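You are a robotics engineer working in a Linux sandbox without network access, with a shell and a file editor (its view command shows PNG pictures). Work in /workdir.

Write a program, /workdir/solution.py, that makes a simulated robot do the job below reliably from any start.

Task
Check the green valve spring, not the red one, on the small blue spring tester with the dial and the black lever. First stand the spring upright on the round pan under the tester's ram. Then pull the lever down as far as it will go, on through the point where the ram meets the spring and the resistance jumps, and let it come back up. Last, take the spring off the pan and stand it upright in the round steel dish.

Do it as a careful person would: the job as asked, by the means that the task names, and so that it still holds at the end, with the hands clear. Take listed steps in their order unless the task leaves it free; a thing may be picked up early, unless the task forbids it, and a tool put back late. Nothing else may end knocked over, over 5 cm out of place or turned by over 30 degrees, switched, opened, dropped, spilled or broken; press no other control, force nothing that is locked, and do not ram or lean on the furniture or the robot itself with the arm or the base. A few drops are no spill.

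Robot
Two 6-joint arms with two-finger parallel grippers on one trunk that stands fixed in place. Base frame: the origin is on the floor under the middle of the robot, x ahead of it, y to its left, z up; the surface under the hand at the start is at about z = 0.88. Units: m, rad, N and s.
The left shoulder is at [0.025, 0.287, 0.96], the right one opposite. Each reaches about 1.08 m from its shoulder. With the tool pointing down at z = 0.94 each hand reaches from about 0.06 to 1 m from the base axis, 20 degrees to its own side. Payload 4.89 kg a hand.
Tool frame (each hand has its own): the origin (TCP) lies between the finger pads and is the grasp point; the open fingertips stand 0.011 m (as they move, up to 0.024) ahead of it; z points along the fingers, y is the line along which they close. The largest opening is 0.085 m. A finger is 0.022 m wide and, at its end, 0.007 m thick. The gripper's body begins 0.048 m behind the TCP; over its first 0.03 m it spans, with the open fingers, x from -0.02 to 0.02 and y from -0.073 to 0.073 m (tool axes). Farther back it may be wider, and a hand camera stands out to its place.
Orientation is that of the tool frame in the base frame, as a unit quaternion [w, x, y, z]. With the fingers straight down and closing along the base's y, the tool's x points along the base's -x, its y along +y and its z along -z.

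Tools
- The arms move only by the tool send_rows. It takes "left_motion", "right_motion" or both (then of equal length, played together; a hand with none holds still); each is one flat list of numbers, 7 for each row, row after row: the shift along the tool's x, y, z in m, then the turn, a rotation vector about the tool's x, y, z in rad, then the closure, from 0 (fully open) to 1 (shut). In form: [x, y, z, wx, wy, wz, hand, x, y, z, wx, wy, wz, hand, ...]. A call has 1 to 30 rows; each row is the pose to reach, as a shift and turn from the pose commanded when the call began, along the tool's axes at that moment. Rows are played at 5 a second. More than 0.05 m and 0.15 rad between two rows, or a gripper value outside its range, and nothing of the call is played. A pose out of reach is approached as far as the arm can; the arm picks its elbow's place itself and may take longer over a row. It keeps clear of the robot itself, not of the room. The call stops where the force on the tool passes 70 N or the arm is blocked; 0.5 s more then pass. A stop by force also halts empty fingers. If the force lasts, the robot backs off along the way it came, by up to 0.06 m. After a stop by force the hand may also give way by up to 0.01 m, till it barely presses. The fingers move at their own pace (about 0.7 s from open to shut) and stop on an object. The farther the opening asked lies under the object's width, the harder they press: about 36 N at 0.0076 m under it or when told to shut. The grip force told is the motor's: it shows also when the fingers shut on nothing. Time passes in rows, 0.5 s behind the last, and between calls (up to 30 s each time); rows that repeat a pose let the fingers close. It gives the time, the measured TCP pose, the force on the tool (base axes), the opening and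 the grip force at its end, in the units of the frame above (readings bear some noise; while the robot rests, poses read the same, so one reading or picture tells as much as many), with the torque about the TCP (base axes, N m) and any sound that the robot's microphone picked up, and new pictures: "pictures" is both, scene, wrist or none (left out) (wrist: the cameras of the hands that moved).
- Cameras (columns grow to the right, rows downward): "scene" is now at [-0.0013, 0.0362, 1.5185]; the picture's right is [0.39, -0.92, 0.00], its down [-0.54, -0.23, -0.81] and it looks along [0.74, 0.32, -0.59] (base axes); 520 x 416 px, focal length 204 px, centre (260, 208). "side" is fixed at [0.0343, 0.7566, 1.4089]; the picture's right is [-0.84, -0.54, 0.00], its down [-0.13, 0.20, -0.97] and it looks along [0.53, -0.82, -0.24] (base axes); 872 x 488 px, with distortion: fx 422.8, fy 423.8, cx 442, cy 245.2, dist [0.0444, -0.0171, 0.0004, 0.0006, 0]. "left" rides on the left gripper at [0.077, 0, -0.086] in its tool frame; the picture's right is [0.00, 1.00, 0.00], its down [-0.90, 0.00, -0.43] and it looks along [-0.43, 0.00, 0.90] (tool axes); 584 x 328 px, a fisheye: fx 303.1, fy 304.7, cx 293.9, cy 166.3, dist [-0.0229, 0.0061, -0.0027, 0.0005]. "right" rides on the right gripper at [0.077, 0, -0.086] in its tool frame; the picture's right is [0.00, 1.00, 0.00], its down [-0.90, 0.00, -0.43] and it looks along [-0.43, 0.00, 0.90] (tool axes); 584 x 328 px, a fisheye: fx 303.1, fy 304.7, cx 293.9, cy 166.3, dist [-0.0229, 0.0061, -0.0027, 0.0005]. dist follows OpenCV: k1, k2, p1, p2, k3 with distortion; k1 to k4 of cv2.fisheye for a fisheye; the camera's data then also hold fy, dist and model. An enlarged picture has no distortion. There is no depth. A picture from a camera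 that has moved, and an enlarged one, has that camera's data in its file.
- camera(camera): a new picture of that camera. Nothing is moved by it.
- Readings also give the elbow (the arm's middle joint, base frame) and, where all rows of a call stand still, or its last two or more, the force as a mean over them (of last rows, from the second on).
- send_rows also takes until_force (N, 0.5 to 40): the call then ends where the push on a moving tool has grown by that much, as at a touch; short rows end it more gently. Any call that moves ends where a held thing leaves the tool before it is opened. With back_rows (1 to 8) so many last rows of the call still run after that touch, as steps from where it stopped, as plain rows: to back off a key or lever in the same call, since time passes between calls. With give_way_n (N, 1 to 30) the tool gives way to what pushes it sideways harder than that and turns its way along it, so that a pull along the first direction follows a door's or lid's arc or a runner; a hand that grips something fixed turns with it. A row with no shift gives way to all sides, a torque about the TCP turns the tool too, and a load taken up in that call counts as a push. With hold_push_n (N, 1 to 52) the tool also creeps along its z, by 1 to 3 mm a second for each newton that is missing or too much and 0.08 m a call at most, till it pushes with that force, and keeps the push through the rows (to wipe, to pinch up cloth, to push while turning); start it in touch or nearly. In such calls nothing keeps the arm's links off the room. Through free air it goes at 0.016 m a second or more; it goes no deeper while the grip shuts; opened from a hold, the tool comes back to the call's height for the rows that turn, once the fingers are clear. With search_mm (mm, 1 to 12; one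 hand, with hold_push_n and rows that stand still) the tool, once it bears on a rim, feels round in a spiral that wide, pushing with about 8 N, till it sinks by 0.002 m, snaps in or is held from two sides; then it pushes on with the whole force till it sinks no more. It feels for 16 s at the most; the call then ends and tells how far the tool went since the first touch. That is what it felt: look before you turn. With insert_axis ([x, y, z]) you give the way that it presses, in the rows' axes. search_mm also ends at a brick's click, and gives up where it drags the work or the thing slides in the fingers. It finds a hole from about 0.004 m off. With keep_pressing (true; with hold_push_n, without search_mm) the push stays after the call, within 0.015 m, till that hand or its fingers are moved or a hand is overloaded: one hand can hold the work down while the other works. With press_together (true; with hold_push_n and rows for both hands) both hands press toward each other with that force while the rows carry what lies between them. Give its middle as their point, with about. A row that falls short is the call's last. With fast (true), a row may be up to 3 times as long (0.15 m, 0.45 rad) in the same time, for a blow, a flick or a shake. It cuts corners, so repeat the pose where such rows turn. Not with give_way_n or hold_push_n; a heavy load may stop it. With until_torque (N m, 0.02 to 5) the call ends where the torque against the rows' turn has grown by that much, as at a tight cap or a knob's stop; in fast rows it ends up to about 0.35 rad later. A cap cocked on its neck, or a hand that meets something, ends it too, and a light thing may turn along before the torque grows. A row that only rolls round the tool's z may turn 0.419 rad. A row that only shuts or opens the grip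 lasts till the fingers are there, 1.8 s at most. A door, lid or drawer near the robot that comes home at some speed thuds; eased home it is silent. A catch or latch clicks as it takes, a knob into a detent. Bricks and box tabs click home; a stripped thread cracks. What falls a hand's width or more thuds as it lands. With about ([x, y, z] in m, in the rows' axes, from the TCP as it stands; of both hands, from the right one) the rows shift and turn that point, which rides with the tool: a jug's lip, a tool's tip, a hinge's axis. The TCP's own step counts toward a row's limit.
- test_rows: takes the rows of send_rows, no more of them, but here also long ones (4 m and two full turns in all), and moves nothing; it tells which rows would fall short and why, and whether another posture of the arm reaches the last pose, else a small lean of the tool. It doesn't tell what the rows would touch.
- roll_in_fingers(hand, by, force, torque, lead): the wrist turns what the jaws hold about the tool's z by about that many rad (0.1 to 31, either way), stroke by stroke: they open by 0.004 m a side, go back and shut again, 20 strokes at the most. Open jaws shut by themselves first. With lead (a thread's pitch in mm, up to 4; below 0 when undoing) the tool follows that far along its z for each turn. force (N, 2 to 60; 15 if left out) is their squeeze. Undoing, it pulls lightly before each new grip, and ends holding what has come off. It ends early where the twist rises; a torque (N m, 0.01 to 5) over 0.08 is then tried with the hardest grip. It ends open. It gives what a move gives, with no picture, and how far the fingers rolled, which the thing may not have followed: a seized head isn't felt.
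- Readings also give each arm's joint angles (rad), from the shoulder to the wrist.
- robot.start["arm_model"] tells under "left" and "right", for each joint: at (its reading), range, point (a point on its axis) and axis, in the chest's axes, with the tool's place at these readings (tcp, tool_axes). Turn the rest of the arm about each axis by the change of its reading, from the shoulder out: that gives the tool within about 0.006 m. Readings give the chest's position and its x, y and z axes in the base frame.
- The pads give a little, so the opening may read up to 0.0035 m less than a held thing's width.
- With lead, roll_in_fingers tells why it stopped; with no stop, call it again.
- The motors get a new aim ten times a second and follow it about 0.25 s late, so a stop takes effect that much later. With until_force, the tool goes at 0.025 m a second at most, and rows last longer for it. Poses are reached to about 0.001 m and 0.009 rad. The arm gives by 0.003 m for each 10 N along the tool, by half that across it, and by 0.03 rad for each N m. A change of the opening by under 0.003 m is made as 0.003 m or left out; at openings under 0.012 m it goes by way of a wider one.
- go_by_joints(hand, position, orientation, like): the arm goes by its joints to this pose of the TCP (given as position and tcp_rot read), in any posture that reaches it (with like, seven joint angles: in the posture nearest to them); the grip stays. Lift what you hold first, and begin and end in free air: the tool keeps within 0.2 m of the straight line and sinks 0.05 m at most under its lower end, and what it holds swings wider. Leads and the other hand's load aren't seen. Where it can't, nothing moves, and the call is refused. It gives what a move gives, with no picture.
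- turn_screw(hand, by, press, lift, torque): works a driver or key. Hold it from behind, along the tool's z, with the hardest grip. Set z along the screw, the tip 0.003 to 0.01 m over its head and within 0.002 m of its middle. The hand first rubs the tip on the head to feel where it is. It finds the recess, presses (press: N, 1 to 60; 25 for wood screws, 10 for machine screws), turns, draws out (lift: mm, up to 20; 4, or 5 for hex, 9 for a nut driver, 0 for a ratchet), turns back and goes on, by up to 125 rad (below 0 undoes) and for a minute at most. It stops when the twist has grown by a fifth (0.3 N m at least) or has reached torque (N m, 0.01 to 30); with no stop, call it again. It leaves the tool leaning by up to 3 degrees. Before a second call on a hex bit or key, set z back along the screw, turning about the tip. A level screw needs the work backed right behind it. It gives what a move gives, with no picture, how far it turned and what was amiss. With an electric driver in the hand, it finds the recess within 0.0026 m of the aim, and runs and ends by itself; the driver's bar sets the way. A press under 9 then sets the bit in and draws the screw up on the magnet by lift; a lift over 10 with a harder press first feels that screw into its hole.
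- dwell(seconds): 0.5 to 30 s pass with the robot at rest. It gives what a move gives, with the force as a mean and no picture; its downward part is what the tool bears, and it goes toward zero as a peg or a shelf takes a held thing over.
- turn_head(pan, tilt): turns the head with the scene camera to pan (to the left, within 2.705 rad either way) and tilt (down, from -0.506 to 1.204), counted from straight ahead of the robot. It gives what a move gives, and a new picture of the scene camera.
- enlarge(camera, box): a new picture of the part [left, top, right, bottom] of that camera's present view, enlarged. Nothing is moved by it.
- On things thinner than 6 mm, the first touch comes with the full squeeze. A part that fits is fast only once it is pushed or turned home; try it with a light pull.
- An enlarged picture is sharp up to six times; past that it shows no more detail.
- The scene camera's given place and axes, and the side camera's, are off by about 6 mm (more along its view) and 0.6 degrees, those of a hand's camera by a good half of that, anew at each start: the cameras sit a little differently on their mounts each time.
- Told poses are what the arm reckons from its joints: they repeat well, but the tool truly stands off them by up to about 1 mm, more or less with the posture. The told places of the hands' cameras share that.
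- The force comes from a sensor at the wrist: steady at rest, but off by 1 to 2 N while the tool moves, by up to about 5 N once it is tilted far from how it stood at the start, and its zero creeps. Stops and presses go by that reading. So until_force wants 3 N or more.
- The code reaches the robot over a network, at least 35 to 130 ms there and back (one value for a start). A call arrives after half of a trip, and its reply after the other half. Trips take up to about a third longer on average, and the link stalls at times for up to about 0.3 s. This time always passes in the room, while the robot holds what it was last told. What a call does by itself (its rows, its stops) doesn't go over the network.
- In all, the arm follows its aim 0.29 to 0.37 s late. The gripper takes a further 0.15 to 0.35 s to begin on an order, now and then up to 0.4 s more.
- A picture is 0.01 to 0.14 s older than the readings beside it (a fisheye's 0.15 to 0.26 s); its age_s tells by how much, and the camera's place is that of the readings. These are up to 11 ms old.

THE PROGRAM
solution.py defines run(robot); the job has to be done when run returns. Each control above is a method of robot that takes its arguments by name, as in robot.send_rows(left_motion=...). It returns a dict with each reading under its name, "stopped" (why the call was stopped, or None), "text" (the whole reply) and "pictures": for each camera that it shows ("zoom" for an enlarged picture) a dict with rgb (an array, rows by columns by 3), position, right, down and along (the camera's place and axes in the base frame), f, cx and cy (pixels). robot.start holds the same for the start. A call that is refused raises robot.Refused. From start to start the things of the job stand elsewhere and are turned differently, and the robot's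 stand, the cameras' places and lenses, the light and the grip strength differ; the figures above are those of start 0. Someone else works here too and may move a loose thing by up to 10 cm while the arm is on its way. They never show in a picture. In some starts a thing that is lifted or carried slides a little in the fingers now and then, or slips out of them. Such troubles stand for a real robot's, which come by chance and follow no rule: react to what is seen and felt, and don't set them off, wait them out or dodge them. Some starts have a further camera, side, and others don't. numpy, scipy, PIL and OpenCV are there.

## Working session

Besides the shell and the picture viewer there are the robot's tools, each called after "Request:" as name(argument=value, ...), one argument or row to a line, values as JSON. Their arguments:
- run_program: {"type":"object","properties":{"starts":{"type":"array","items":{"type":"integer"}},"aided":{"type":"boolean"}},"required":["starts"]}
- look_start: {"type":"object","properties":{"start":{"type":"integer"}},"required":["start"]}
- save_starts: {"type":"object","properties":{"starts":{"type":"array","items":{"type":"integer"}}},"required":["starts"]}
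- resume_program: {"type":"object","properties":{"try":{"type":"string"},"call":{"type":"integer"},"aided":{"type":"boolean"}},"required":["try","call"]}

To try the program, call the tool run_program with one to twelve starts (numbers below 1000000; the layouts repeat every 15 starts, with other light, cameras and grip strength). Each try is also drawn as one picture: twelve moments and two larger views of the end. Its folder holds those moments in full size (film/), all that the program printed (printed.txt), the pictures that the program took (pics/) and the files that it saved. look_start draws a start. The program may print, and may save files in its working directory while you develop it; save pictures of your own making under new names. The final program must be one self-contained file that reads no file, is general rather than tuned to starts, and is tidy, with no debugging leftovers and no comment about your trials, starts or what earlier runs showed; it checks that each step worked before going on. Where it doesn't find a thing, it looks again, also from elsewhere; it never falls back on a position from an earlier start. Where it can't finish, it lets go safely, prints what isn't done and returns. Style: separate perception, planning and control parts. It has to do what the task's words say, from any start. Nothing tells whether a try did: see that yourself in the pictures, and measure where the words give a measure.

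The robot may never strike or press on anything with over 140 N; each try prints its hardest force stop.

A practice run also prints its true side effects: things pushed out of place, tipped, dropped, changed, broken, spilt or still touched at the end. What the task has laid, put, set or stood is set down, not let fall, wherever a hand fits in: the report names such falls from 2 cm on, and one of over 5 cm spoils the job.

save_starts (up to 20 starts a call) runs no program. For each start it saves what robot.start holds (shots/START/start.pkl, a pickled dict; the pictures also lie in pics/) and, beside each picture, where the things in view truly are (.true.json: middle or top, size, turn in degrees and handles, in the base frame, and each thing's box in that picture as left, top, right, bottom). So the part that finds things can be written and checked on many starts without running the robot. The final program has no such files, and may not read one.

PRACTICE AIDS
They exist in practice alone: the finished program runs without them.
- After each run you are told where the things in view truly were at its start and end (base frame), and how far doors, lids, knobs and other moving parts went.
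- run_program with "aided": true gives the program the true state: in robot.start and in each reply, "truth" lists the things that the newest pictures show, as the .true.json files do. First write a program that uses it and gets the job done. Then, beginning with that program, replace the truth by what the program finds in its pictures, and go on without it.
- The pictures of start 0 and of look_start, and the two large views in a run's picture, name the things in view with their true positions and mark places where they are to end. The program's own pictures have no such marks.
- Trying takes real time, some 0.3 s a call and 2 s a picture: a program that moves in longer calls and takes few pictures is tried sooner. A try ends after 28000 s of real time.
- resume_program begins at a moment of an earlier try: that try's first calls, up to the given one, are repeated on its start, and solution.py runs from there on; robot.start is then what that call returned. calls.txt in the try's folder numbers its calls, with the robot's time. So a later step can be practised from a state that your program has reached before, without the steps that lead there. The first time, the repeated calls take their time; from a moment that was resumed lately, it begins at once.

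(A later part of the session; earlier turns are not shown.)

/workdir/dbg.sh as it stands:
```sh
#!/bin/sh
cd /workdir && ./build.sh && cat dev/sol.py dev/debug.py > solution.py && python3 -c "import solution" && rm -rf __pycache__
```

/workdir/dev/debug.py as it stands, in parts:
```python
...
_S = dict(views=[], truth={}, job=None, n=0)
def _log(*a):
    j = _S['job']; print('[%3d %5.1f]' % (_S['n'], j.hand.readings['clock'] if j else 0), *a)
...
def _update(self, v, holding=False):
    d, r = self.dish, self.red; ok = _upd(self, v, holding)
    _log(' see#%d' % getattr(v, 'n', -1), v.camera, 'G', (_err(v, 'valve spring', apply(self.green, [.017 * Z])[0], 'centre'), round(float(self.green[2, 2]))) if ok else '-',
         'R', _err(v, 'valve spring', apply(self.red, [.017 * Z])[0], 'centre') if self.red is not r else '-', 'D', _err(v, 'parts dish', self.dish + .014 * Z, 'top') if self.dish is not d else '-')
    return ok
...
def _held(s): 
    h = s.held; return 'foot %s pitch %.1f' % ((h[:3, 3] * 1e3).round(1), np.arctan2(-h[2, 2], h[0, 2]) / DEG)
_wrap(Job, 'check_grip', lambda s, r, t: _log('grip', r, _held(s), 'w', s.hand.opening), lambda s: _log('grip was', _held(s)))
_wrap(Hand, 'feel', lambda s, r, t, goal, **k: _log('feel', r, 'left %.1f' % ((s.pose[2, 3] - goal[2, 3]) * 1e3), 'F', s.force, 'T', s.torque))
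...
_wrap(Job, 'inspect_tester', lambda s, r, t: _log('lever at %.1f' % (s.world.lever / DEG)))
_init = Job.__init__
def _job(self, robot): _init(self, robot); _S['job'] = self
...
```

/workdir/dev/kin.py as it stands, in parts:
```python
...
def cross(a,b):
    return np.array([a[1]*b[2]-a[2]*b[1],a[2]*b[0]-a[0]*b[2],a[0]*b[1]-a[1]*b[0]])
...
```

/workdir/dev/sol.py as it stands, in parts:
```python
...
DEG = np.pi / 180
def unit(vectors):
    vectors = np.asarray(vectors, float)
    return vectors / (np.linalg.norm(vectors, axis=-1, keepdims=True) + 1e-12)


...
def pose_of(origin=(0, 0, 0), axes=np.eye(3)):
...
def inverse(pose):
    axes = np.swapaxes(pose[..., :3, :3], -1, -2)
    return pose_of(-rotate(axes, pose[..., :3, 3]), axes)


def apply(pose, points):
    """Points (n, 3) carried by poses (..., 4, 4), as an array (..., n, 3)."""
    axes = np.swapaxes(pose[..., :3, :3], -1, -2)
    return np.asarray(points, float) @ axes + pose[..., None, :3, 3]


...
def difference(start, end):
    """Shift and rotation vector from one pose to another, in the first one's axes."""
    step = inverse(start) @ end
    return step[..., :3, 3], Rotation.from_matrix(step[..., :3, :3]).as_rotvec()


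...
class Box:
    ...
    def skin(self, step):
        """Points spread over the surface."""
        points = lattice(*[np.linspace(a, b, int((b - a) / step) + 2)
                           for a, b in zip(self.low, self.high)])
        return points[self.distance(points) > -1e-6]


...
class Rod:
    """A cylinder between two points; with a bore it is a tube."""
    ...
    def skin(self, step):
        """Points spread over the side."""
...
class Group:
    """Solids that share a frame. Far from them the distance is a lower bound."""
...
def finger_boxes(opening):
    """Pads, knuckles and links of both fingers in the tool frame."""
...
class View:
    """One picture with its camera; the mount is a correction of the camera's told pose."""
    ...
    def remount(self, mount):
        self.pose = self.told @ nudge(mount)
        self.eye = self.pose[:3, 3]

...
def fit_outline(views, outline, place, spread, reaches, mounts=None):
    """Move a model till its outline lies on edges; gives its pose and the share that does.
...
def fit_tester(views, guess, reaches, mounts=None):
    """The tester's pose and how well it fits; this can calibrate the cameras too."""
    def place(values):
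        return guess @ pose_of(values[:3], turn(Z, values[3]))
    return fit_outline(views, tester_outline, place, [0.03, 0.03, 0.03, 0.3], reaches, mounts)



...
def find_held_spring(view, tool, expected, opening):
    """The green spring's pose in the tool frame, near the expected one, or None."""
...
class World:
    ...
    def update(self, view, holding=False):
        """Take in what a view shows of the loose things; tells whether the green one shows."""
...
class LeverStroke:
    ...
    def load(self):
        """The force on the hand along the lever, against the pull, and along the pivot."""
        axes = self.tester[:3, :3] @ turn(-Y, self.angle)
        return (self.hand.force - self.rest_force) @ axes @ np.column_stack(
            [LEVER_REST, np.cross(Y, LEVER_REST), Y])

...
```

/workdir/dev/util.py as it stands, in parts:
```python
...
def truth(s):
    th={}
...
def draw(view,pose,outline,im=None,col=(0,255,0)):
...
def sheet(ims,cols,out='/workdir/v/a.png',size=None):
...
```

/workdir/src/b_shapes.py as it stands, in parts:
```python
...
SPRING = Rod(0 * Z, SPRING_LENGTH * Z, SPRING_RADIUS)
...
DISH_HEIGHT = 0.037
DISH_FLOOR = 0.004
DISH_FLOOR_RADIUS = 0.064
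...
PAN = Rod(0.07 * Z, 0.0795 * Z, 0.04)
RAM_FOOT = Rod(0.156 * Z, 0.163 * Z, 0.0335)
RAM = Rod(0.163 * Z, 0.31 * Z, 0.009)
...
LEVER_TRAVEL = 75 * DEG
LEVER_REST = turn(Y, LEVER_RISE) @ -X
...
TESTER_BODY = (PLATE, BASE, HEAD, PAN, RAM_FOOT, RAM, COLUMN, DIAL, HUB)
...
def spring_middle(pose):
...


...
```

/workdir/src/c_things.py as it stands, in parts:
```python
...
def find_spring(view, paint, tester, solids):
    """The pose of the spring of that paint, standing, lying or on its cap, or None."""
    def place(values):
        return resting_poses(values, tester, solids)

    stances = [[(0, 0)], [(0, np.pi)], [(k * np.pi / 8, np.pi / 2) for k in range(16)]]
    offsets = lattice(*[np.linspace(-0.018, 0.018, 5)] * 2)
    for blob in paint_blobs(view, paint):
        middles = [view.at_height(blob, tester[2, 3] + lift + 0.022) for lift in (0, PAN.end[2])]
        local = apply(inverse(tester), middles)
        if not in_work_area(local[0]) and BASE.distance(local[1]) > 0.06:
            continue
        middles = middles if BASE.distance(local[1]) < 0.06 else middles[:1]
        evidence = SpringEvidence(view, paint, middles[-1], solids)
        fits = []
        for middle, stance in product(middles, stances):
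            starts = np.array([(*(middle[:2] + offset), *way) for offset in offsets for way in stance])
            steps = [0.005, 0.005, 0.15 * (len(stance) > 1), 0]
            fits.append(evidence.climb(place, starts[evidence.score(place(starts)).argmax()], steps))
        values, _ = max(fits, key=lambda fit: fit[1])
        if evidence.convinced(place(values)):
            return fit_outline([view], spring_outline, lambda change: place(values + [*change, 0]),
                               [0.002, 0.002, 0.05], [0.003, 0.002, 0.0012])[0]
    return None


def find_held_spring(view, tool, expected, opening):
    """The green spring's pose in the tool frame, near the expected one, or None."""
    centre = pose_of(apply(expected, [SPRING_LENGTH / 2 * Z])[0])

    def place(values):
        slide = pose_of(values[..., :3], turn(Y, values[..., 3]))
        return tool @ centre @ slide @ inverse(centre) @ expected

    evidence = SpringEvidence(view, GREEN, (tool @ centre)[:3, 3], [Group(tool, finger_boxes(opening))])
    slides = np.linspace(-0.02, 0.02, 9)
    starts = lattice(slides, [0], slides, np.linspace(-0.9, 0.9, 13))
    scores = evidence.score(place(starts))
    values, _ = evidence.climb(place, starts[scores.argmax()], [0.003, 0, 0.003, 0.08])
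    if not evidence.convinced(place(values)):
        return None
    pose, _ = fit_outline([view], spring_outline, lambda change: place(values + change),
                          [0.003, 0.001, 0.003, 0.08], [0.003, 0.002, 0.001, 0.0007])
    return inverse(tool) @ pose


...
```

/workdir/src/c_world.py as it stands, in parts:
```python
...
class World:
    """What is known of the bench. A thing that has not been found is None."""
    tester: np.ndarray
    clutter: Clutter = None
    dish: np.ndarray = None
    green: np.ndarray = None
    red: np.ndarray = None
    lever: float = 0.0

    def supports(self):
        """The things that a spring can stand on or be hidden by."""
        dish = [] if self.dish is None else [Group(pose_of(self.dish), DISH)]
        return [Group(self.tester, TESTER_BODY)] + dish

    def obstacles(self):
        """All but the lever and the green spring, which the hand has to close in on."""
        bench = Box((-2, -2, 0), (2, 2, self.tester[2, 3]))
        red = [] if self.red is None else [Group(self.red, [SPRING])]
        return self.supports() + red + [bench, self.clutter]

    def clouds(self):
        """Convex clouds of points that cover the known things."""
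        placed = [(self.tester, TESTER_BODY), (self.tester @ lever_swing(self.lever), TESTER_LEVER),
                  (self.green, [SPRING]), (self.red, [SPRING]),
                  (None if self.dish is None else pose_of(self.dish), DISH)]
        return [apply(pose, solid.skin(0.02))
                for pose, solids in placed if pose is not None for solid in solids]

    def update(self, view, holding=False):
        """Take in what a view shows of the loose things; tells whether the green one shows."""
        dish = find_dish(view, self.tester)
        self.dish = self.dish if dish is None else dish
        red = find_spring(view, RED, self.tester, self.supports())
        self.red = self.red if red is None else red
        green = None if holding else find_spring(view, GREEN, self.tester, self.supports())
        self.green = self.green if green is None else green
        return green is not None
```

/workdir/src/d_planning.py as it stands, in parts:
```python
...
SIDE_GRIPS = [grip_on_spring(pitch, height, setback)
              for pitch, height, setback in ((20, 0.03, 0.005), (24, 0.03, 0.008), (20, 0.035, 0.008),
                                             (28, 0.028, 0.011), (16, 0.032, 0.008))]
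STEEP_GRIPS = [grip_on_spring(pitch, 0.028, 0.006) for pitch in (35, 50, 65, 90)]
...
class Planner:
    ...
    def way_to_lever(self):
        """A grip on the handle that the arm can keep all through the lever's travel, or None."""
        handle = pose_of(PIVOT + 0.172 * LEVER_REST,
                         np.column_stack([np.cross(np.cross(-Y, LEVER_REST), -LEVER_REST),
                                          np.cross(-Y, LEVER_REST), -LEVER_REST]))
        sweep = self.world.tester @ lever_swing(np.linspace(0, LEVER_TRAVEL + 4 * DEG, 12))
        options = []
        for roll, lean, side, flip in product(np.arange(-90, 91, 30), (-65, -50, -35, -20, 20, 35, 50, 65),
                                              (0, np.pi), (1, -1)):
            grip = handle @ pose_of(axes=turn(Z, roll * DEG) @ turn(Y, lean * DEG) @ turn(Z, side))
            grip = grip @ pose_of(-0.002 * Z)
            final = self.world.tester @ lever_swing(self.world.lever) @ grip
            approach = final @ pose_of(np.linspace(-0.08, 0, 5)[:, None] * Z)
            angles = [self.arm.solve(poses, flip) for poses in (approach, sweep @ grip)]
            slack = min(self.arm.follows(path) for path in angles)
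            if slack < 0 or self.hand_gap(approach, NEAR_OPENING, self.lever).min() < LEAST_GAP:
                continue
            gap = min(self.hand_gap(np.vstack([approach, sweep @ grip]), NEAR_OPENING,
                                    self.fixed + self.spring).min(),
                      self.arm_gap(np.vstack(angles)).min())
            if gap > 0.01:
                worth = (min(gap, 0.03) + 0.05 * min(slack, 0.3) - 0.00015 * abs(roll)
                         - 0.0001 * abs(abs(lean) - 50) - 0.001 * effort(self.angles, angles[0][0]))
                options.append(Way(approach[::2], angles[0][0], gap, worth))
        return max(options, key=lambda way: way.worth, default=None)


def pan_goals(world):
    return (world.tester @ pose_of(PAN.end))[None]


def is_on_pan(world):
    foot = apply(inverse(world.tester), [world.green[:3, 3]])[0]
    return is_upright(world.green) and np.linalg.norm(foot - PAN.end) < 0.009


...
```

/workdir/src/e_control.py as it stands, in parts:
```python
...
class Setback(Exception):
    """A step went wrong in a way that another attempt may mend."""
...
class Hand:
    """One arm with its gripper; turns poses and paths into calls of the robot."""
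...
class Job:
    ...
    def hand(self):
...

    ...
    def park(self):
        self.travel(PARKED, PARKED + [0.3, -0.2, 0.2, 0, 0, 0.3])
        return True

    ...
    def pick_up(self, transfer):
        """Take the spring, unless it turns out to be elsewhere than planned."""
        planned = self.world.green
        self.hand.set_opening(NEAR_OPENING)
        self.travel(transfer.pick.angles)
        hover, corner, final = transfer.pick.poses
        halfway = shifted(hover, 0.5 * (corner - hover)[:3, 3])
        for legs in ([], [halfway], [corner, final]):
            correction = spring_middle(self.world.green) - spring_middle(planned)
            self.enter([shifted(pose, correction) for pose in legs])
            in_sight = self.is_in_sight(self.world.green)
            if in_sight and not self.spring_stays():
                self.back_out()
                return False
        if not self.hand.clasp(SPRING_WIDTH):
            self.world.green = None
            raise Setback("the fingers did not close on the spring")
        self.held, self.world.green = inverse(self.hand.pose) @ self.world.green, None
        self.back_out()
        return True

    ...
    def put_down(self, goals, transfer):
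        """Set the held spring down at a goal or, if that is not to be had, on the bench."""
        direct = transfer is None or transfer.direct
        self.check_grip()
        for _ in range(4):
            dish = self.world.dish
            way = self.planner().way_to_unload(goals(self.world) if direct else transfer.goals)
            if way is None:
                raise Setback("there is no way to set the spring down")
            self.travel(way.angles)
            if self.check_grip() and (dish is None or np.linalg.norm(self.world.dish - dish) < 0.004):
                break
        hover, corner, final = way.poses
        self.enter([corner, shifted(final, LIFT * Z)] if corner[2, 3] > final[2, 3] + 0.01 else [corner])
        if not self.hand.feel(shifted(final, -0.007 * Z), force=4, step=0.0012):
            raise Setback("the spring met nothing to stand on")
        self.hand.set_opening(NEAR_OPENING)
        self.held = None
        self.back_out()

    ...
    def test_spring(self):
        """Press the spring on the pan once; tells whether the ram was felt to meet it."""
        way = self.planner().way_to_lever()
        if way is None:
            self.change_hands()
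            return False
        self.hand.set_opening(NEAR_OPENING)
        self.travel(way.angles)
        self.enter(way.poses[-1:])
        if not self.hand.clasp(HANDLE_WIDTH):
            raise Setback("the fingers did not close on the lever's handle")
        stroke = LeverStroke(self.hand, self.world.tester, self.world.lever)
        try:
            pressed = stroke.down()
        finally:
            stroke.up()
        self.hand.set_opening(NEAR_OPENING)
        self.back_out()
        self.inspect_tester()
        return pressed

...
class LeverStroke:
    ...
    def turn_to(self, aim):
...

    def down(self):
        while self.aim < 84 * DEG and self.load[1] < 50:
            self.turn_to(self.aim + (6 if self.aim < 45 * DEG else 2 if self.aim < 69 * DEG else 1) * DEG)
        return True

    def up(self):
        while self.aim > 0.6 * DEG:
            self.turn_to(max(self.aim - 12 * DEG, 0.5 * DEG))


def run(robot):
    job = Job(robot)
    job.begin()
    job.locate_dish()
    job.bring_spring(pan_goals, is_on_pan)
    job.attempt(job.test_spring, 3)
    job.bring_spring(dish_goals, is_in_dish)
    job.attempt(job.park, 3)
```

Request:
run_program(
  starts=[1],
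  aided=true,
)

```text
start 1: the program ran to its end; ended at 413 s after 219 calls; force stops 0; side effects: none; picture: runs/009_start1/film.png
truly, at the start (base frame, m): valve spring middle [0.624, -0.144, 0.897], turned -59.0 degrees; spring tester pan top [0.755, -0.05, 0.965], turned -90.0 degrees; spring tester lever middle [0.696, -0.096, 1.235], turned to -0.0 degrees (shut 0.0, open 75.0); parts dish top [0.587, 0.121, 0.894], turned 27.0 degrees
truly, at the end (base frame, m): valve spring middle [0.751, -0.05, 0.982], turned -31.0 degrees; spring tester pan top [0.755, -0.05, 0.965], turned -90.0 degrees; spring tester lever middle [0.696, -0.096, 1.235], turned to -0.0 degrees (shut 0.0, open 75.0); parts dish top [0.587, 0.121, 0.894], turned 27.0 degrees; spring tester ram middle [0.755, -0.05, 1.09], slid to 0.0 (shut 0.0, open 0.04); first spring retainer middle [0.751, -0.05, 1.008], slid to -0.0 (shut 0.0, open 0.016); lapping paste tin middle [0.982, -0.093, 1.505], turned -71.0 degrees; lapping paste tin middle [0.981, 0.013, 1.505], turned -111.0 degrees; second spring retainer middle [0.59, -0.229, 0.923], slid to -0.0 (shut 0.0, open 0.016); valve spring middle [0.59, -0.229, 0.897], turned -90.0 degrees
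truly, parts that move: spring tester lever turns from 0 (shut) to 75 (open) degrees: -0 at the start, -0 to 75 on the way, -0 at the end; spring tester ram slides from 0 (shut) to 40 (open) mm: 0 at the start, 0 to 40 on the way, 0 at the end; first spring retainer slides from 0 (shut) to 16 (open) mm: -0 at the start, -0 to 16 on the way, -0 at the end; second spring retainer slides from 0 (shut) to 16 (open) mm: -0 at the start, -0 to -0 on the way, -0 at the end; spark test button slides from 0 (shut) to 4 (open) mm: -0 at the start, -0 to -0 on the way, -0 at the end; bearing heater lid turns from 0 (shut) to 100 (open) degrees: -0 at the start, -0 to -0 on the way, -0 at the end; bearing heater switch turns from 0 (shut) to 90 (open) degrees: 0 at the start, 0 to 0 on the way, 0 at the end; spark plug tester switch turns from 0 (shut) to 90 (open) degrees: 0 at the start, 0 to 0 on the way, 0 at the end
.4 50.2 17.2] T [-0.04  0.64 -0.18] 0.0295
[211 391.6]   aim 71.0 is 70.6 [ 3.8  4.5 15. ] T [-0.12  0.38 -0.18] 0.0255
[212 394.1]   aim 59.0 is 59.0 [ 3.4  1.5 14.5] T [-0.1   0.46  0.09] 0.0255
[213 396.7]   aim 47.0 is 47.2 [ 3.9 -0.8 14.5] T [-0.09  0.39 -0.07] 0.0253
[214 399.2]   aim 35.0 is 35.4 [ 3.4 -1.7 14.1] T [-0.16  0.35  0.07] 0.0253
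[215 401.8]   aim 23.0 is 23.3 [ 2.2 -1.6 15. ] T [-0.14  0.32 -0.09] 0.0253
[216 404.3]   aim 11.0 is 11.3 [ 5.2 -1.3 13. ] T [-0.31  0.23  0.2 ] 0.0253
[217 406.6]   aim 0.5 is 0.9 [ 4.5 -1.3 13. ] T [-0.38  0.22  0.16] 0.0253
Setback: the hand fell short of its pose
Traceback (most recent call last):
  File "solution.py", line 1830, in run
    try: _run(_Robot(robot))
         ~~~~^^^^^^^^^^^^^^^
  File "solution.py", line 1764, in run
    job.attempt(job.test_spring, 3)
    ~~~~~~~~~~~^^^^^^^^^^^^^^^^^^^^
  File "solution.py", line 1497, in attempt
    raise Stuck("too many setbacks")
<run_path>.Stuck: too many setbacks
[219 412.8] END
```

```bash
cd /workdir && wc -l dev/sol.py solution.py; awk '/aim/{c++; if(c>32) next} {print}' runs/009_start1/printed.txt | cut -c1-190 | head -100
```

```text
  1766 dev/sol.py
  1833 solution.py
  3599 total
[  3   0.0]  see#3 scene G (array([-11.8,  10.3,   3.6]), 1) R [-45.8 -74.9   3.6] D [-2.3 11.6  3.6]
[  3   0.0] travel 0.1s [-0.15 -0.15  0.85  0.7   1.57 -0.15] (64, 0.09)
[  4   5.0] travel 0.1s [ 0.75  0.1   1.76  0.29 -2.33 -0.  ] (153, 0.025)
[  9  15.3] travel 0.1s [ 0.67  0.25  1.59 -0.23 -2.18  0.3 ] (34, 0.04)
[ 12  17.3] travel 0.1s [ 0.7   0.29  1.38 -0.76 -2.09  0.52] (27, 0.041)
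[ 15  18.9] travel 0.1s [-0.02 -0.12  1.87 -0.3  -1.01 -0.27] (106, 0.044)
[ 18  21.6]  see#3 scene G (array([-5.5,  2.4,  0.2]), 1) R [-37.9 -84.1   0.2] D [1.  4.6 0.2]
[ 18  21.6]  see#9 right G - R - D -
[ 18  21.6]  see#12 right G (array([-2.8,  4.1,  0.2]), 1) R [ 140.5 -375.6    1.2] D -
[ 18  21.6]  see#15 right G (array([-2.5,  2.4,  0.2]), 1) R [-3.5  2.6  0.2] D [1.1 3.1 0.2]
[ 18  21.6]  see#18 right G (array([-3.7,  1.2,  0.2]), 1) R - D [-1.2  3.9  0.2]
[ 18  21.6] survey True right tester [-1.8  1.8  0.2] yaw -0.18 mount [-0.0041 -0.0013 -0.0069  0.0037 -0.0045  0.0057]
[ 18  21.6] transfer 5.9s ('at [ 0.613 -0.141  0.913] z [ 0.9  -0.16 -0.41] y [-0.17 -0.98  0.  ] gap 13.5 worth 14.4 q5 -2.2', True)
[ 19  34.4] travel 0.1s [ 0.54  0.28  1.8  -0.02 -2.21  0.34] (79, 0.035)
[ 21  36.8]  see#21 right G (array([-1.3,  3. ,  0.2]), 1) R - D -
[ 23  39.9]  see#23 right G (array([-1.2,  3.3,  0.2]), 1) R - D -
[ 26  45.6]  see#26 right G (array([-1.1,  2.7,  0.2]), 1) R [-6.3 11.   0.2] D -
[ 27  48.6] clasp True 0.0355 32.7 F [1.5 1.  0.3]
[ 30  54.0] grip was foot [-27.6   0.7  21.1] pitch 24.1
[ 31  54.0]  see#31 right G - R [-1.7  3.3  0.2] D -
[ 31  54.0] grip False foot [-32.9  -0.1  29.1] pitch 24.6 w 0.0355
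[ 31  54.0] unload 0.3s at [ 0.741 -0.05   1.002] z [ 0.9   0.15 -0.42] y [ 0.17 -0.99  0.  ] gap 3.9 worth 6.7 q5 -1.8
[ 31  54.0] travel 0.1s [ 0.44  0.34  1.66 -0.02 -1.82  0.11] (24, 0.038)
[ 32  56.6] grip was foot [-32.9  -0.1  29.1] pitch 24.6
[ 33  56.6]  see#33 right G - R - D -
[ 33  56.6] grip False foot [-27.5  -1.7  26.4] pitch 27.8 w 0.0355
[ 33  56.6] unload 0.4s at [ 0.543 -0.071  0.917] z [ 0.87  0.15 -0.47] y [ 0.17 -0.99  0.  ] gap 16.7 worth 16.0 q5 -1.9
[ 33  56.6] travel 0.1s [ 0.58  0.13  1.93 -0.04 -1.93  0.2 ] (29, 0.047)
[ 34  59.1] grip was foot [-27.5  -1.7  26.4] pitch 27.8
[ 35  59.1]  see#35 right G - R [-1.9  0.6  0.2] D -
[ 35  59.1] grip True foot [-27.7  -2.4  26.2] pitch 27.3 w 0.0355
[ 38  65.7] STOP stopped in row 9 (right hand): the force on the tool changed by as much as was asked; the 
[ 38  68.0] feel True left 5.8 F [1.6 0.8 1.1] T [-0.11  0.17 -0.04]
[ 42  74.8]  see#42 right G (array([-1.7,  2.5,  0.2]), 1) R [-4.   2.4  0.2] D -
[ 42  74.8] transfer 6.4s ('at [ 0.542 -0.069  0.913] z [ 0.9   0.16 -0.41] y [ 0.17 -0.98  0.  ] gap 14.3 worth 16.3 q5 -2.0', True)
[ 42  74.8] travel 0.0s [ 0.59  0.12  1.99  0.08 -1.95  0.18] (6, 0.061)
[ 44  83.2]  see#44 right G (array([-2.4,  2.7,  0.2]), 1) R [-5.2  3.3 14.7] D [ 4.  10.2  0.2]
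[ 46  86.0]  see#46 right G (array([-1.8,  2.7,  0.2]), 1) R - D -
[ 49  91.6]  see#49 right G (array([-1.4,  2.4,  0.2]), 1) R - D -
[ 50  94.4] clasp True 0.0352 32.7 F [1.7 1.  2.7]
[ 53  99.6] grip was foot [-27.4  -0.1  20.7] pitch 24.1
[ 54  99.6]  see#54 right G - R [-5.   2.6 14.7] D -
[ 54  99.6] grip False foot [-29.8  -0.8  27. ] pitch 27.7 w 0.0352
[ 54  99.6] unload 0.2s at [ 0.483 -0.09   0.919] z [ 0.87  0.15 -0.47] y [ 0.17 -0.99  0.01] gap 18.9 worth 16.6 q5 -2.0
[ 54  99.6] travel 0.0s [ 0.64  0.01  2.05 -0.04 -1.98  0.23] (14, 0.068)
[ 55 101.7] grip was foot [-29.8  -0.8  27. ] pitch 27.7
[ 56 101.7]  see#56 right G - R [-3.4  1.8  0.2] D -
[ 56 101.7] grip True foot [-28.4  -2.3  26. ] pitch 27.5 w 0.0352
[ 59 108.2] STOP stopped in row 11 (right hand): the force on the tool changed by as much as was asked; the
[ 59 111.0] feel True left 3.5 F [2.1 1.  0.7] T [-0.11  0.11 -0.09]
[ 63 117.5]  see#63 right G (array([-2.1,  2.7,  0.2]), 1) R [-2.7  1.9  0.2] D -
[ 63 117.5] transfer 6.7s ('at [ 0.482 -0.088  0.913] z [ 0.9   0.16 -0.41] y [ 0.17 -0.98  0.  ] gap 14.3 worth 16.3 q5 -2.0', True)
[ 63 117.5] travel 0.0s [ 0.66  0.01  2.11  0.08 -2.01  0.21] (7, 0.061)
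[ 65 126.1]  see#65 right G (array([-2.6,  2.8,  0.2]), 1) R [-3.   2.3  0.2] D -
[ 67 128.8]  see#67 right G (array([-2.2,  3. ,  0.2]), 1) R [-2.9  1.5  0.2] D -
[ 70 134.6]  see#70 right G (array([-1.3,  3.7,  0.2]), 1) R - D -
[ 71 137.1] clasp True 0.0348 32.5 F [2.1 1.3 0.1]
[ 74 142.3] grip was foot [-26.9  -0.7  21.2] pitch 24.0
[ 75 142.3]  see#75 right G - R [-3.3  2.4  0.2] D -
[ 75 142.3] grip False foot [-29.6  -1.5  27.2] pitch 25.7 w 0.0348
[ 75 142.3] unload 0.3s at [ 0.742 -0.052  0.998] z [ 0.89  0.15 -0.43] y [ 0.17 -0.99  0.  ] gap 4.1 worth 6.3 q5 -1.8
[ 75 142.3] travel 0.1s [ 0.43  0.35  1.65 -0.04 -1.8   0.11] (49, 0.037)
[ 76 145.6] grip was foot [-29.6  -1.5  27.2] pitch 25.7
[ 77 145.6]  see#77 right G - R - D -
[ 77 145.6] grip True foot [-28.1  -2.2  25.9] pitch 27.2 w 0.0348
[ 79 150.9] STOP stopped in row 7 (right hand): the force on the tool changed by as much as was asked; the 
[ 79 152.9] feel True left 8.1 F [2.1 1.  0.8] T [-0.11  0.11 -0.05]
[ 82 158.3]  see#82 right G (array([ 6.5,  4.6, -5.3]), 1) R - D -
[ 82 158.3] lever 0.6s at [ 0.67  -0.096  1.272] z [-0.13  0.79 -0.61] y [0.71 0.5  0.5 ] gap 71.3 worth 35.6 q5 0.7
[ 82 158.3] travel 0.4s [-0.1   0.45  0.7   0.84  0.69  0.49] (187, 0.029)
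[ 88 176.6] clasp True 0.0253 33.4 F [ 0.1 -1.2 -0.7]
[ 89 178.5]   aim 6.0 is 5.7 [-1.4  1.6  0.1] T [ 0.08  0.   -0.11] 0.0253
[ 90 180.4]   aim 12.0 is 11.8 [ 0.4  2.  -2.1] T [ 0.06  0.07 -0.01] 0.0253
[ 91 182.2]   aim 18.0 is 17.8 [-1.6  1.6 -2.5] T [0.06 0.13 0.21] 0.0253
[ 92 184.1]   aim 24.0 is 23.8 [-3.   2.2 -2.2] T [0.02 0.08 0.11] 0.0253
[ 93 186.0]   aim 30.0 is 29.9 [-4.   2.2 -1.5] T [-0.06 -0.03  0.02] 0.0253
[ 94 188.0]   aim 36.0 is 35.8 [-3.7  2.2 -1.3] T [-0.43  0.2   0.25] 0.0253
[ 95 189.9]   aim 42.0 is 41.7 [-3.5  1.9 -1.8] T [ 0.03  0.16 -0.03] 0.0253
[ 96 191.8]   aim 48.0 is 47.6 [-5.2  3.  -0.8] T [-0.02  0.13 -0.09] 0.0253
[ 97 193.4]   aim 50.0 is 49.6 [-5.1  3.1 -1.2] T [-0.11  0.26 -0.1 ] 0.0253
[ 98 194.9]   aim 52.0 is 51.7 [-4.8  3.1 -1.1] T [-0.4   0.21 -0.17] 0.0253
[ 99 196.4]   aim 54.0 is 53.5 [-5.7  3.6 -1.2] T [-0.49  0.3  -0.04] 0.0253
[100 198.0]   aim 56.0 is 55.4 [-6.5  3.5 -1.4] T [ 0.07  0.35 -0.02] 0.0253
[101 199.3]   aim 58.0 is 57.4 [-7.5  3.9 -1.5] T [-0.16  0.29  0.13] 0.0253
[102 200.9]   aim 60.0 is 59.4 [-4.   3.6 -0.7] T [0.1 0.4 0. ] 0.0253
[103 202.4]   aim 62.0 is 61.4 [-5.4  4.5 -0.7] T [0.04 0.29 0.15] 0.0253
[104 203.9]   aim 64.0 is 63.3 [-4.3  4.6 -0.6] T [-0.11  0.38 -0.28] 0.0253
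[105 205.5]   aim 66.0 is 65.4 [-5.2  5.  -0.5] T [-0.19  0.39 -0.23] 0.0253
[106 207.0]   aim 68.0 is 67.3 [-5.9  4.5 -0.8] T [ 0.09  0.54 -0.07] 0.0253
[107 208.5]   aim 70.0 is 69.2 [-4.1  5.1 -0.5] T [-0.07  0.52 -0.21] 0.0253
[108 209.9]   aim 71.0 is 70.2 [-2.   6.1 -0.5] T [-0.19  0.4  -0.26] 0.0253
[109 211.2]   aim 72.0 is 71.3 [-4.7  6.   0.1] T [-0.35  0.46 -0.38] 0.0253
[110 212.6]   aim 73.0 is 72.2 [-4.1  5.7  0.3] T [-0.18  0.42 -0.45] 0.0253
[111 213.9]   aim 74.0 is 73.3 [-2.9  6.1  0.4] T [-0.12  0.39 -0.44] 0.0253
[112 215.2]   aim 75.0 is 74.1 [-4.5  6.2 -0.8] T [0.15 0.44 0.09] 0.0253
[113 216.5]   aim 76.0 is 75.0 [-4.7  8.9 -0.2] T [-0.16  0.65 -0.15] 0.0253
[114 217.9]   aim 77.0 is 75.4 [-3.4 13.2 -0.8] T [ 0.07  0.86 -0.14] 0.0255
[115 219.2]   aim 78.0 is 75.7 [-4.7 19.4  0.3] T [ 0.04  1.08 -0.32] 0.0255
[116 220.5]   aim 79.0 is 75.9 [-5.6 27.3  0.5] T [ 0.11  1.14 -0.3 ] 0.026
[117 221.9]   aim 80.0 is 76.1 [-5.6 32.8  1.2] T [ 0.13  1.09 -0.29] 0.0267
```

View /workdir/runs/009_start1/film.png

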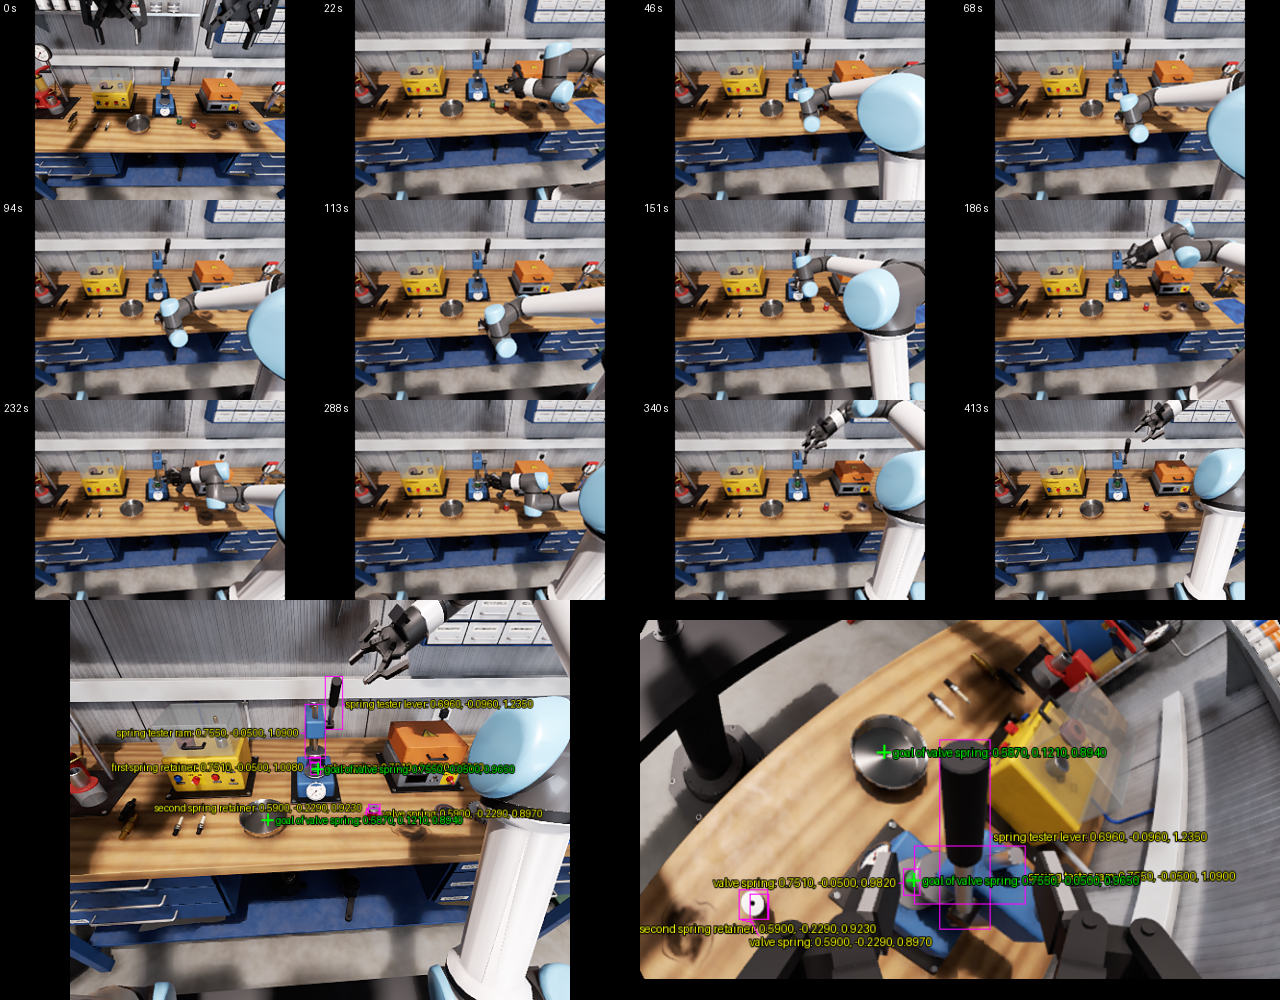

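```bash
cd /workdir && grep -n -B3 -A6 "fell short" runs/009_start1/printed.txt | cut -c1-170 | head -14; sed -n '128,133p' runs/009_start1/calls.txt | cut -c1-400; cd dev; cat >> util.py <<'EOF'
def views(run):
    out={}
    for d in pickle.load(open(glob.glob(f'/workdir/runs/{run}*/views.pkl')[0],'rb')):
        R=d['told'][:3,:3]; p=dict(rgb=cv2.imdecode(d['rgb'],1),right=R[:,0],down=R[:,1],along=R[:,2],position=d['told'][:3,3],f=d['focal'][0],fy=d['focal'][1],cx=d['centre'][0]+.5,cy=d['centre'][1]+.5)
        if d['fisheye'] is not None: p.update(dist=d['fisheye'],model='fisheye')
        parts=[] if d['camera']=='scene' else [apply(d['tool'],b.skin(.05)) for b in finger_boxes(d['opening'])]
        v=View(p,d['camera'],d['mount'],parts); v.d=d; out[d['n']]=v
    return out
def label(im,t): im=np.ascontiguousarray(im); cv2.putText(im,str(t),(5,30),0,1,(0,255,255),2); return im
def greens(v): return [np.array(t['centre']) for t in v.d['truth'] if t['name']=='valve spring']
EOF
cat > v7.py <<'EOF'
from util import *
V=views('009'); T=truth(1)[0]
sv=[V[n] for n in (8,11,14,17)]; mounts={'right':np.zeros(6)}
f,q=fit_outline(sv,tester_outline,lambda x:T,[1.],[.012,.008,.005,.003,.002,.0015],mounts); print('true-pose mount',mounts,q)
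mounts2={'right':np.zeros(6)}; f,q=fit_tester(sv,T,[.012,.008,.005,.003,.002,.0015],mounts2); print(mounts2,difference(T,f),q)
ims=[label(draw(v,f,tester_outline),n) for n,v in zip((8,11,14,17),sv)]
for n in (31,33,77,82):
    v=V[n]; v.remount(mounts['right']); c=greens(v)[0]; print(n,'true centre in tool',apply(inverse(v.d['tool']),[c])[0],[ (t['centre'],t['tilt']) for t in v.d['truth'] if t['name']=='valve spring'][0])
    if n<80:
        h=find_held_spring(v,v.d['tool'],v.d['held'],.0355); print('  est',apply(h,[.017*Z])[0],np.arctan2(-h[2,2],h[0,2])/DEG); P=v.d['tool']@h
    else: P=pose_of(c-.017*Z)
    ims.append(label(draw(v,P,spring_outline),n))
sheet(ims,4,size=400)
EOF
python3 v7.py
```

```text
109-[126 239.9]   aim 24.0 is 24.2 [ 5.8 -0.5 16.9] T [-0.11  0.34 -0.22] 0.0253
110-[127 242.4]   aim 12.0 is 12.2 [ 7.2 -1.5 14.4] T [-0.11  0.41 -0.1 ] 0.0253
111-[128 244.8]   aim 0.5 is 1.3 [ 8.4 -8.9 12.2] T [0.04 0.17 0.08] 0.0253
112:Setback: the hand fell short of its pose
113-[130 250.3] lever 0.7s at [ 0.67  -0.096  1.272] z [-0.13  0.79 -0.61] y [0.71 0.5  0.5 ] gap 71.3 worth 38.9 q5 0.7
114-[130 250.3] travel 0.0s [-0.1   0.45  0.7   0.84  0.69  0.49] (3, 0.048)
115-[133 257.8] clasp True 0.0253 33.0 F [ 0.9  0.5 -0.1]
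116-[134 259.8]   aim 6.0 is 5.7 [ 0.6  0.2 -1. ] T [ 0.14  0.13 -0.09] 0.0253
117-[135 261.7]   aim 12.0 is 11.7 [ 0.2  0.9 -1.5] T [0.1  0.05 0.1 ] 0.0253
118-[136 263.5]   aim 18.0 is 17.8 [-1.2  0.3 -0.1] T [0.04 0.23 0.09] 0.0253
--
153-[171 321.4]   aim 24.0 is 24.2 [ 5.8 -2.5 16. ] T [-0.11  0.55 -0.1 ] 0.0253
154-[172 323.9]   aim 12.0 is 12.0 [ 6.5 -2.2 13.3] T [-0.11  0.39 -0.14] 0.0253
155-[173 326.3]   aim 0.5 is 1.3 [  7.  -10.4  11.7] T [-0.06  0.04 -0.04] 0.0253
128 244.8 s send_rows
129 247.3 s send_rows
130 250.3 s send_rows
131 251.9 s send_rows
132 255.9 s send_rows
133 257.8 s send_rows
true-pose mount {'right': array([-0.0027, -0.0022, -0.0064,  0.0038, -0.003 ,  0.0065])} 0.7784296870231628
{'right': array([-0.0041, -0.0013, -0.0068,  0.0037, -0.0045,  0.0057])} (array([-0.0018,  0.0018,  0.0001]), array([ 0.    ,  0.    , -0.0031])) 0.8287814259529114
31 true centre in tool [-0.0118  0.0004  0.0154] ([0.569, -0.135, 0.976], 0)
  est [-0.0115 -0.0008  0.0163] 24.853805066860687
33 true centre in tool [-0.0112  0.0005  0.0159] ([0.642, -0.067, 0.99], 1)
  est [-0.0113 -0.0006  0.0162] 24.613324682994858
77 true centre in tool [-0.0117 -0.0002  0.0154] ([0.644, -0.068, 0.985], 2)
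  est [-0.0115 -0.001   0.0157] 24.49118987992283
82 true centre in tool [0.0329 0.0007 0.1154] ([0.751, -0.05, 0.982], 0)
```

View /workdir/v/a.png

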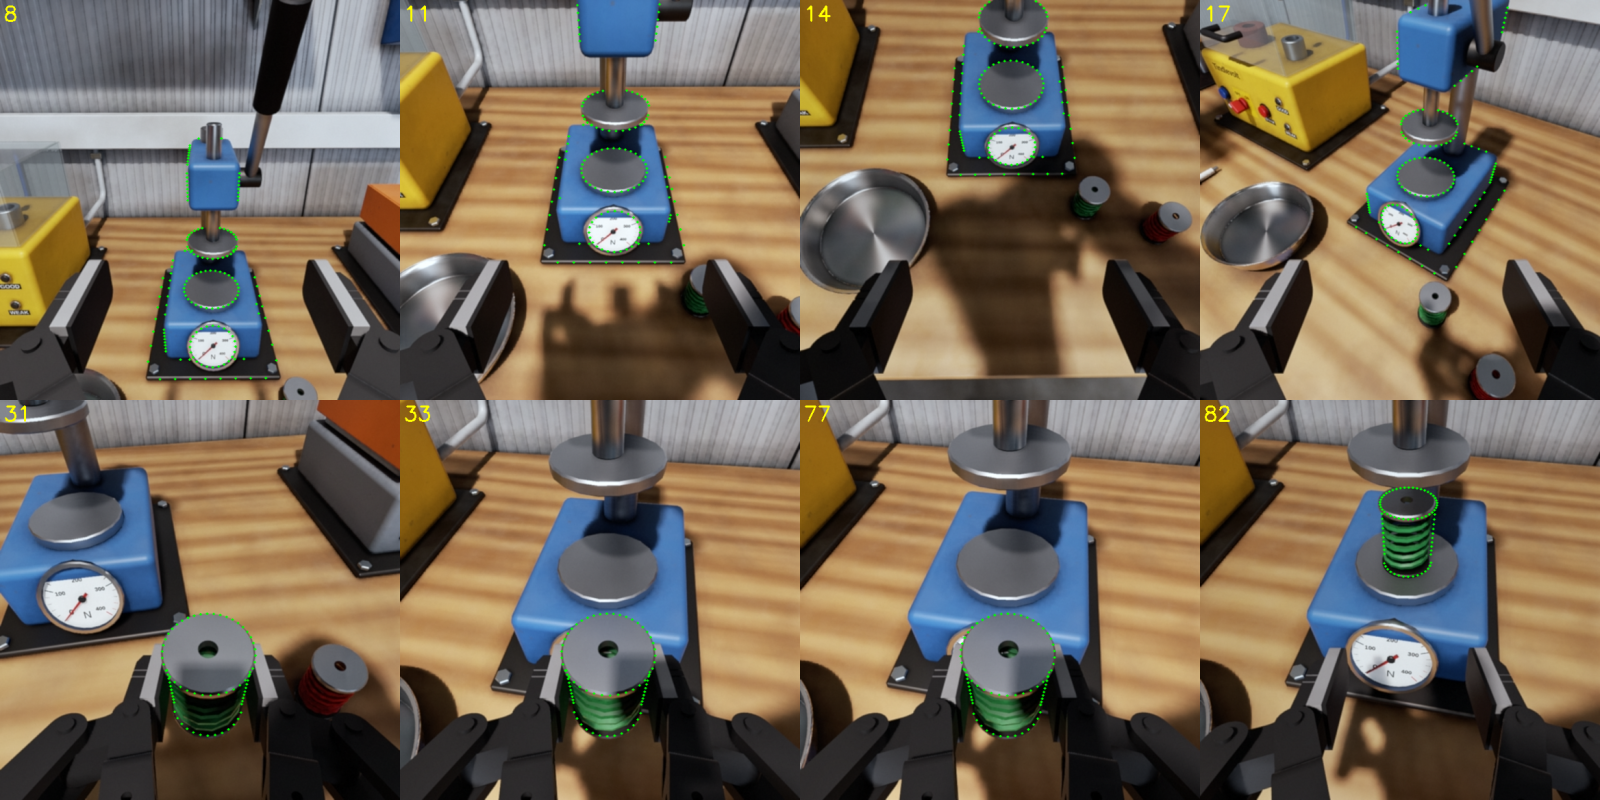

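```bash
cd /workdir && python3 - <<'EOF'
def sub(p,*pairs):
    s=open(p).read()
    for a,b in pairs:
        assert a in s,(p,a); s=s.replace(a,b)
    open(p,'w').write(s)
sub('src/b_shapes.py',("RAM_FOOT =","PAN_SEAT = Rod(PAN.start, 0.085 * Z, PAN.radius)  # a spring's foot rests at its top\nRAM_FOOT ="),
 ("DISH_FLOOR = 0.004","DISH_FLOOR = 0.014"))
sub('src/c_things.py',("for lift in (0, PAN.end[2])","for lift in (0, PAN_SEAT.end[2])"),
 ("[0.003, 0, 0.003, 0.08])","[0.003, 0.002, 0.003, 0.08])"),
 ("[0.003, 0.001, 0.003, 0.08], [0.003, 0.002, 0.001, 0.0007])\n    return inverse(tool) @ pose","[0.003, 0.003, 0.003, 0.08], [0.003, 0.002, 0.001, 0.0007])\n    return between_fingers(inverse(tool) @ pose)"),
 ("def find_held_spring(",'''def between_fingers(held):
    """A spring's pose in the tool frame, squared up as the flat pads make it."""
    axis = unit(held[:3, 2] * [1, 0, 1])
    return pose_of(held[:3, 3] * [1, 0, 1], np.column_stack([np.cross(Y, axis), Y, axis]))


def find_held_spring('''))
sub('src/c_world.py',("    red: np.ndarray = None\n","    reds: tuple = ()  # every place where a red spring was seen\n"),
 ("[Group(self.tester, TESTER_BODY)] + dish","[Group(self.tester, TESTER_BODY + (PAN_SEAT,))] + dish"),
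 ("        red = [] if self.red is None else [Group(self.red, [SPRING])]\n        return self.supports() + red + [bench","        return self.supports() + [Group(red, [SPRING]) for red in self.reds] + [bench"),
 ("(self.green, [SPRING]), (self.red, [SPRING]),","*((spring, [SPRING]) for spring in (self.green, *self.reds)),"),
 ("        self.red = self.red if red is None else red\n","""        if red is not None:
            self.reds = (*(old for old in self.reds
                           if np.linalg.norm(spring_middle(old) - spring_middle(red)) > 0.025), red)
"""))
sub('src/d_planning.py',("pose_of(PAN.end)","pose_of(PAN_SEAT.end)"),("foot - PAN.end","foot - PAN_SEAT.end"),
 ("""((20, 0.03, 0.005), (24, 0.03, 0.008), (20, 0.035, 0.008),
                                             (28, 0.028, 0.011), (16, 0.032, 0.008))""","""((23, 0.023, 0.008), (20, 0.028, 0.008), (27, 0.022, 0.01))"""),
 ("0.172 * LEVER_REST","0.176 * LEVER_REST"))
s=open('src/e_control.py').read()
old=s[s.index("    def down(self):"):s.index("def run(robot)")]
sub('src/e_control.py',(old,'''    def down(self):
        """Pull on through the spring's resistance till the lever stands against its stop."""
        while self.angle < LEVER_TRAVEL - 3.5 * DEG:
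            if self.load[1] > 52 or self.aim > self.angle + 10 * DEG:
                raise Setback("the lever is blocked short of its stop")
            stride = 8 if self.aim < 36 * DEG else 3 if self.aim < 69 * DEG else 1.5
            self.turn_to(self.aim + stride * DEG)
        at_stop = min(self.load[1] + 13, 60)
        while self.load[1] < at_stop:
            if self.angle > LEVER_TRAVEL + 6 * DEG:
                raise Setback("the lever's stop was not felt")
            self.turn_to(self.aim + 1 * DEG)

    def up(self):
        """Guide the lever back till it is all but home."""
        while self.aim > 1.1 * DEG and self.load[1] > -12:
            self.turn_to(max(self.aim - (20 if self.aim > 25 * DEG else 8) * DEG, 1 * DEG))


'''),("            pressed = stroke.down()","            stroke.down()"),("        return pressed","        return True"),
 ("self.held, self.world.green = inverse(self.hand.pose) @ self.world.green, None","self.held, self.world.green = between_fingers(inverse(self.hand.pose) @ self.world.green), None"),
 ("-0.007 * Z","-0.012 * Z"))
sub('dev/debug.py',("self.dish, self.red;","self.dish, self.reds;"),("apply(self.red, [.017","apply(self.reds[-1], [.017"),("self.red is not r","self.reds is not r"),
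 ("_init = Job","""_mv = Hand.move
def _move(s, goal, *a, **k):
    try: _mv(s, goal, *a, **k)
    except Setback: _log('move miss', difference(s.pose, goal), s.force, s.angles, s.readings['text'][:300]); raise
Hand.move = _move
_init = Job"""),
 ("    h = s.held; return 'foot %s pitch %.1f' % ((h[:3, 3] * 1e3).round(1), np.arctan2(-h[2, 2], h[0, 2]) / DEG)",
  "    h = s.held; tr = [(apply(inverse(s.hand.pose), [t['centre']])[0] * 1e3).round(1) for t in _S.get('last_truth') or [] if t['name'] == 'valve spring']\n    return 'c %s pitch %.1f' % ((apply(h, [.017 * Z])[0] * 1e3).round(1), np.arctan2(-h[2, 2], h[0, 2]) / DEG) + ' true %s' % tr[:1]"),
 (", lambda s: _log('grip was', _held(s)))",")"))
EOF
cat > dev/sub.py <<'EOF'
def sub(p,*pairs):
    p='/workdir/'+p; s=open(p).read()
    for a,b in pairs:
        assert a in s,(p,a); s=s.replace(a,b)
    open(p,'w').write(s)
def between(p,a,b):
    s=open('/workdir/'+p).read(); i=s.index(a); return s[i:s.index(b,i)]
EOF
./dbg.sh
```

```text
(no output)
```

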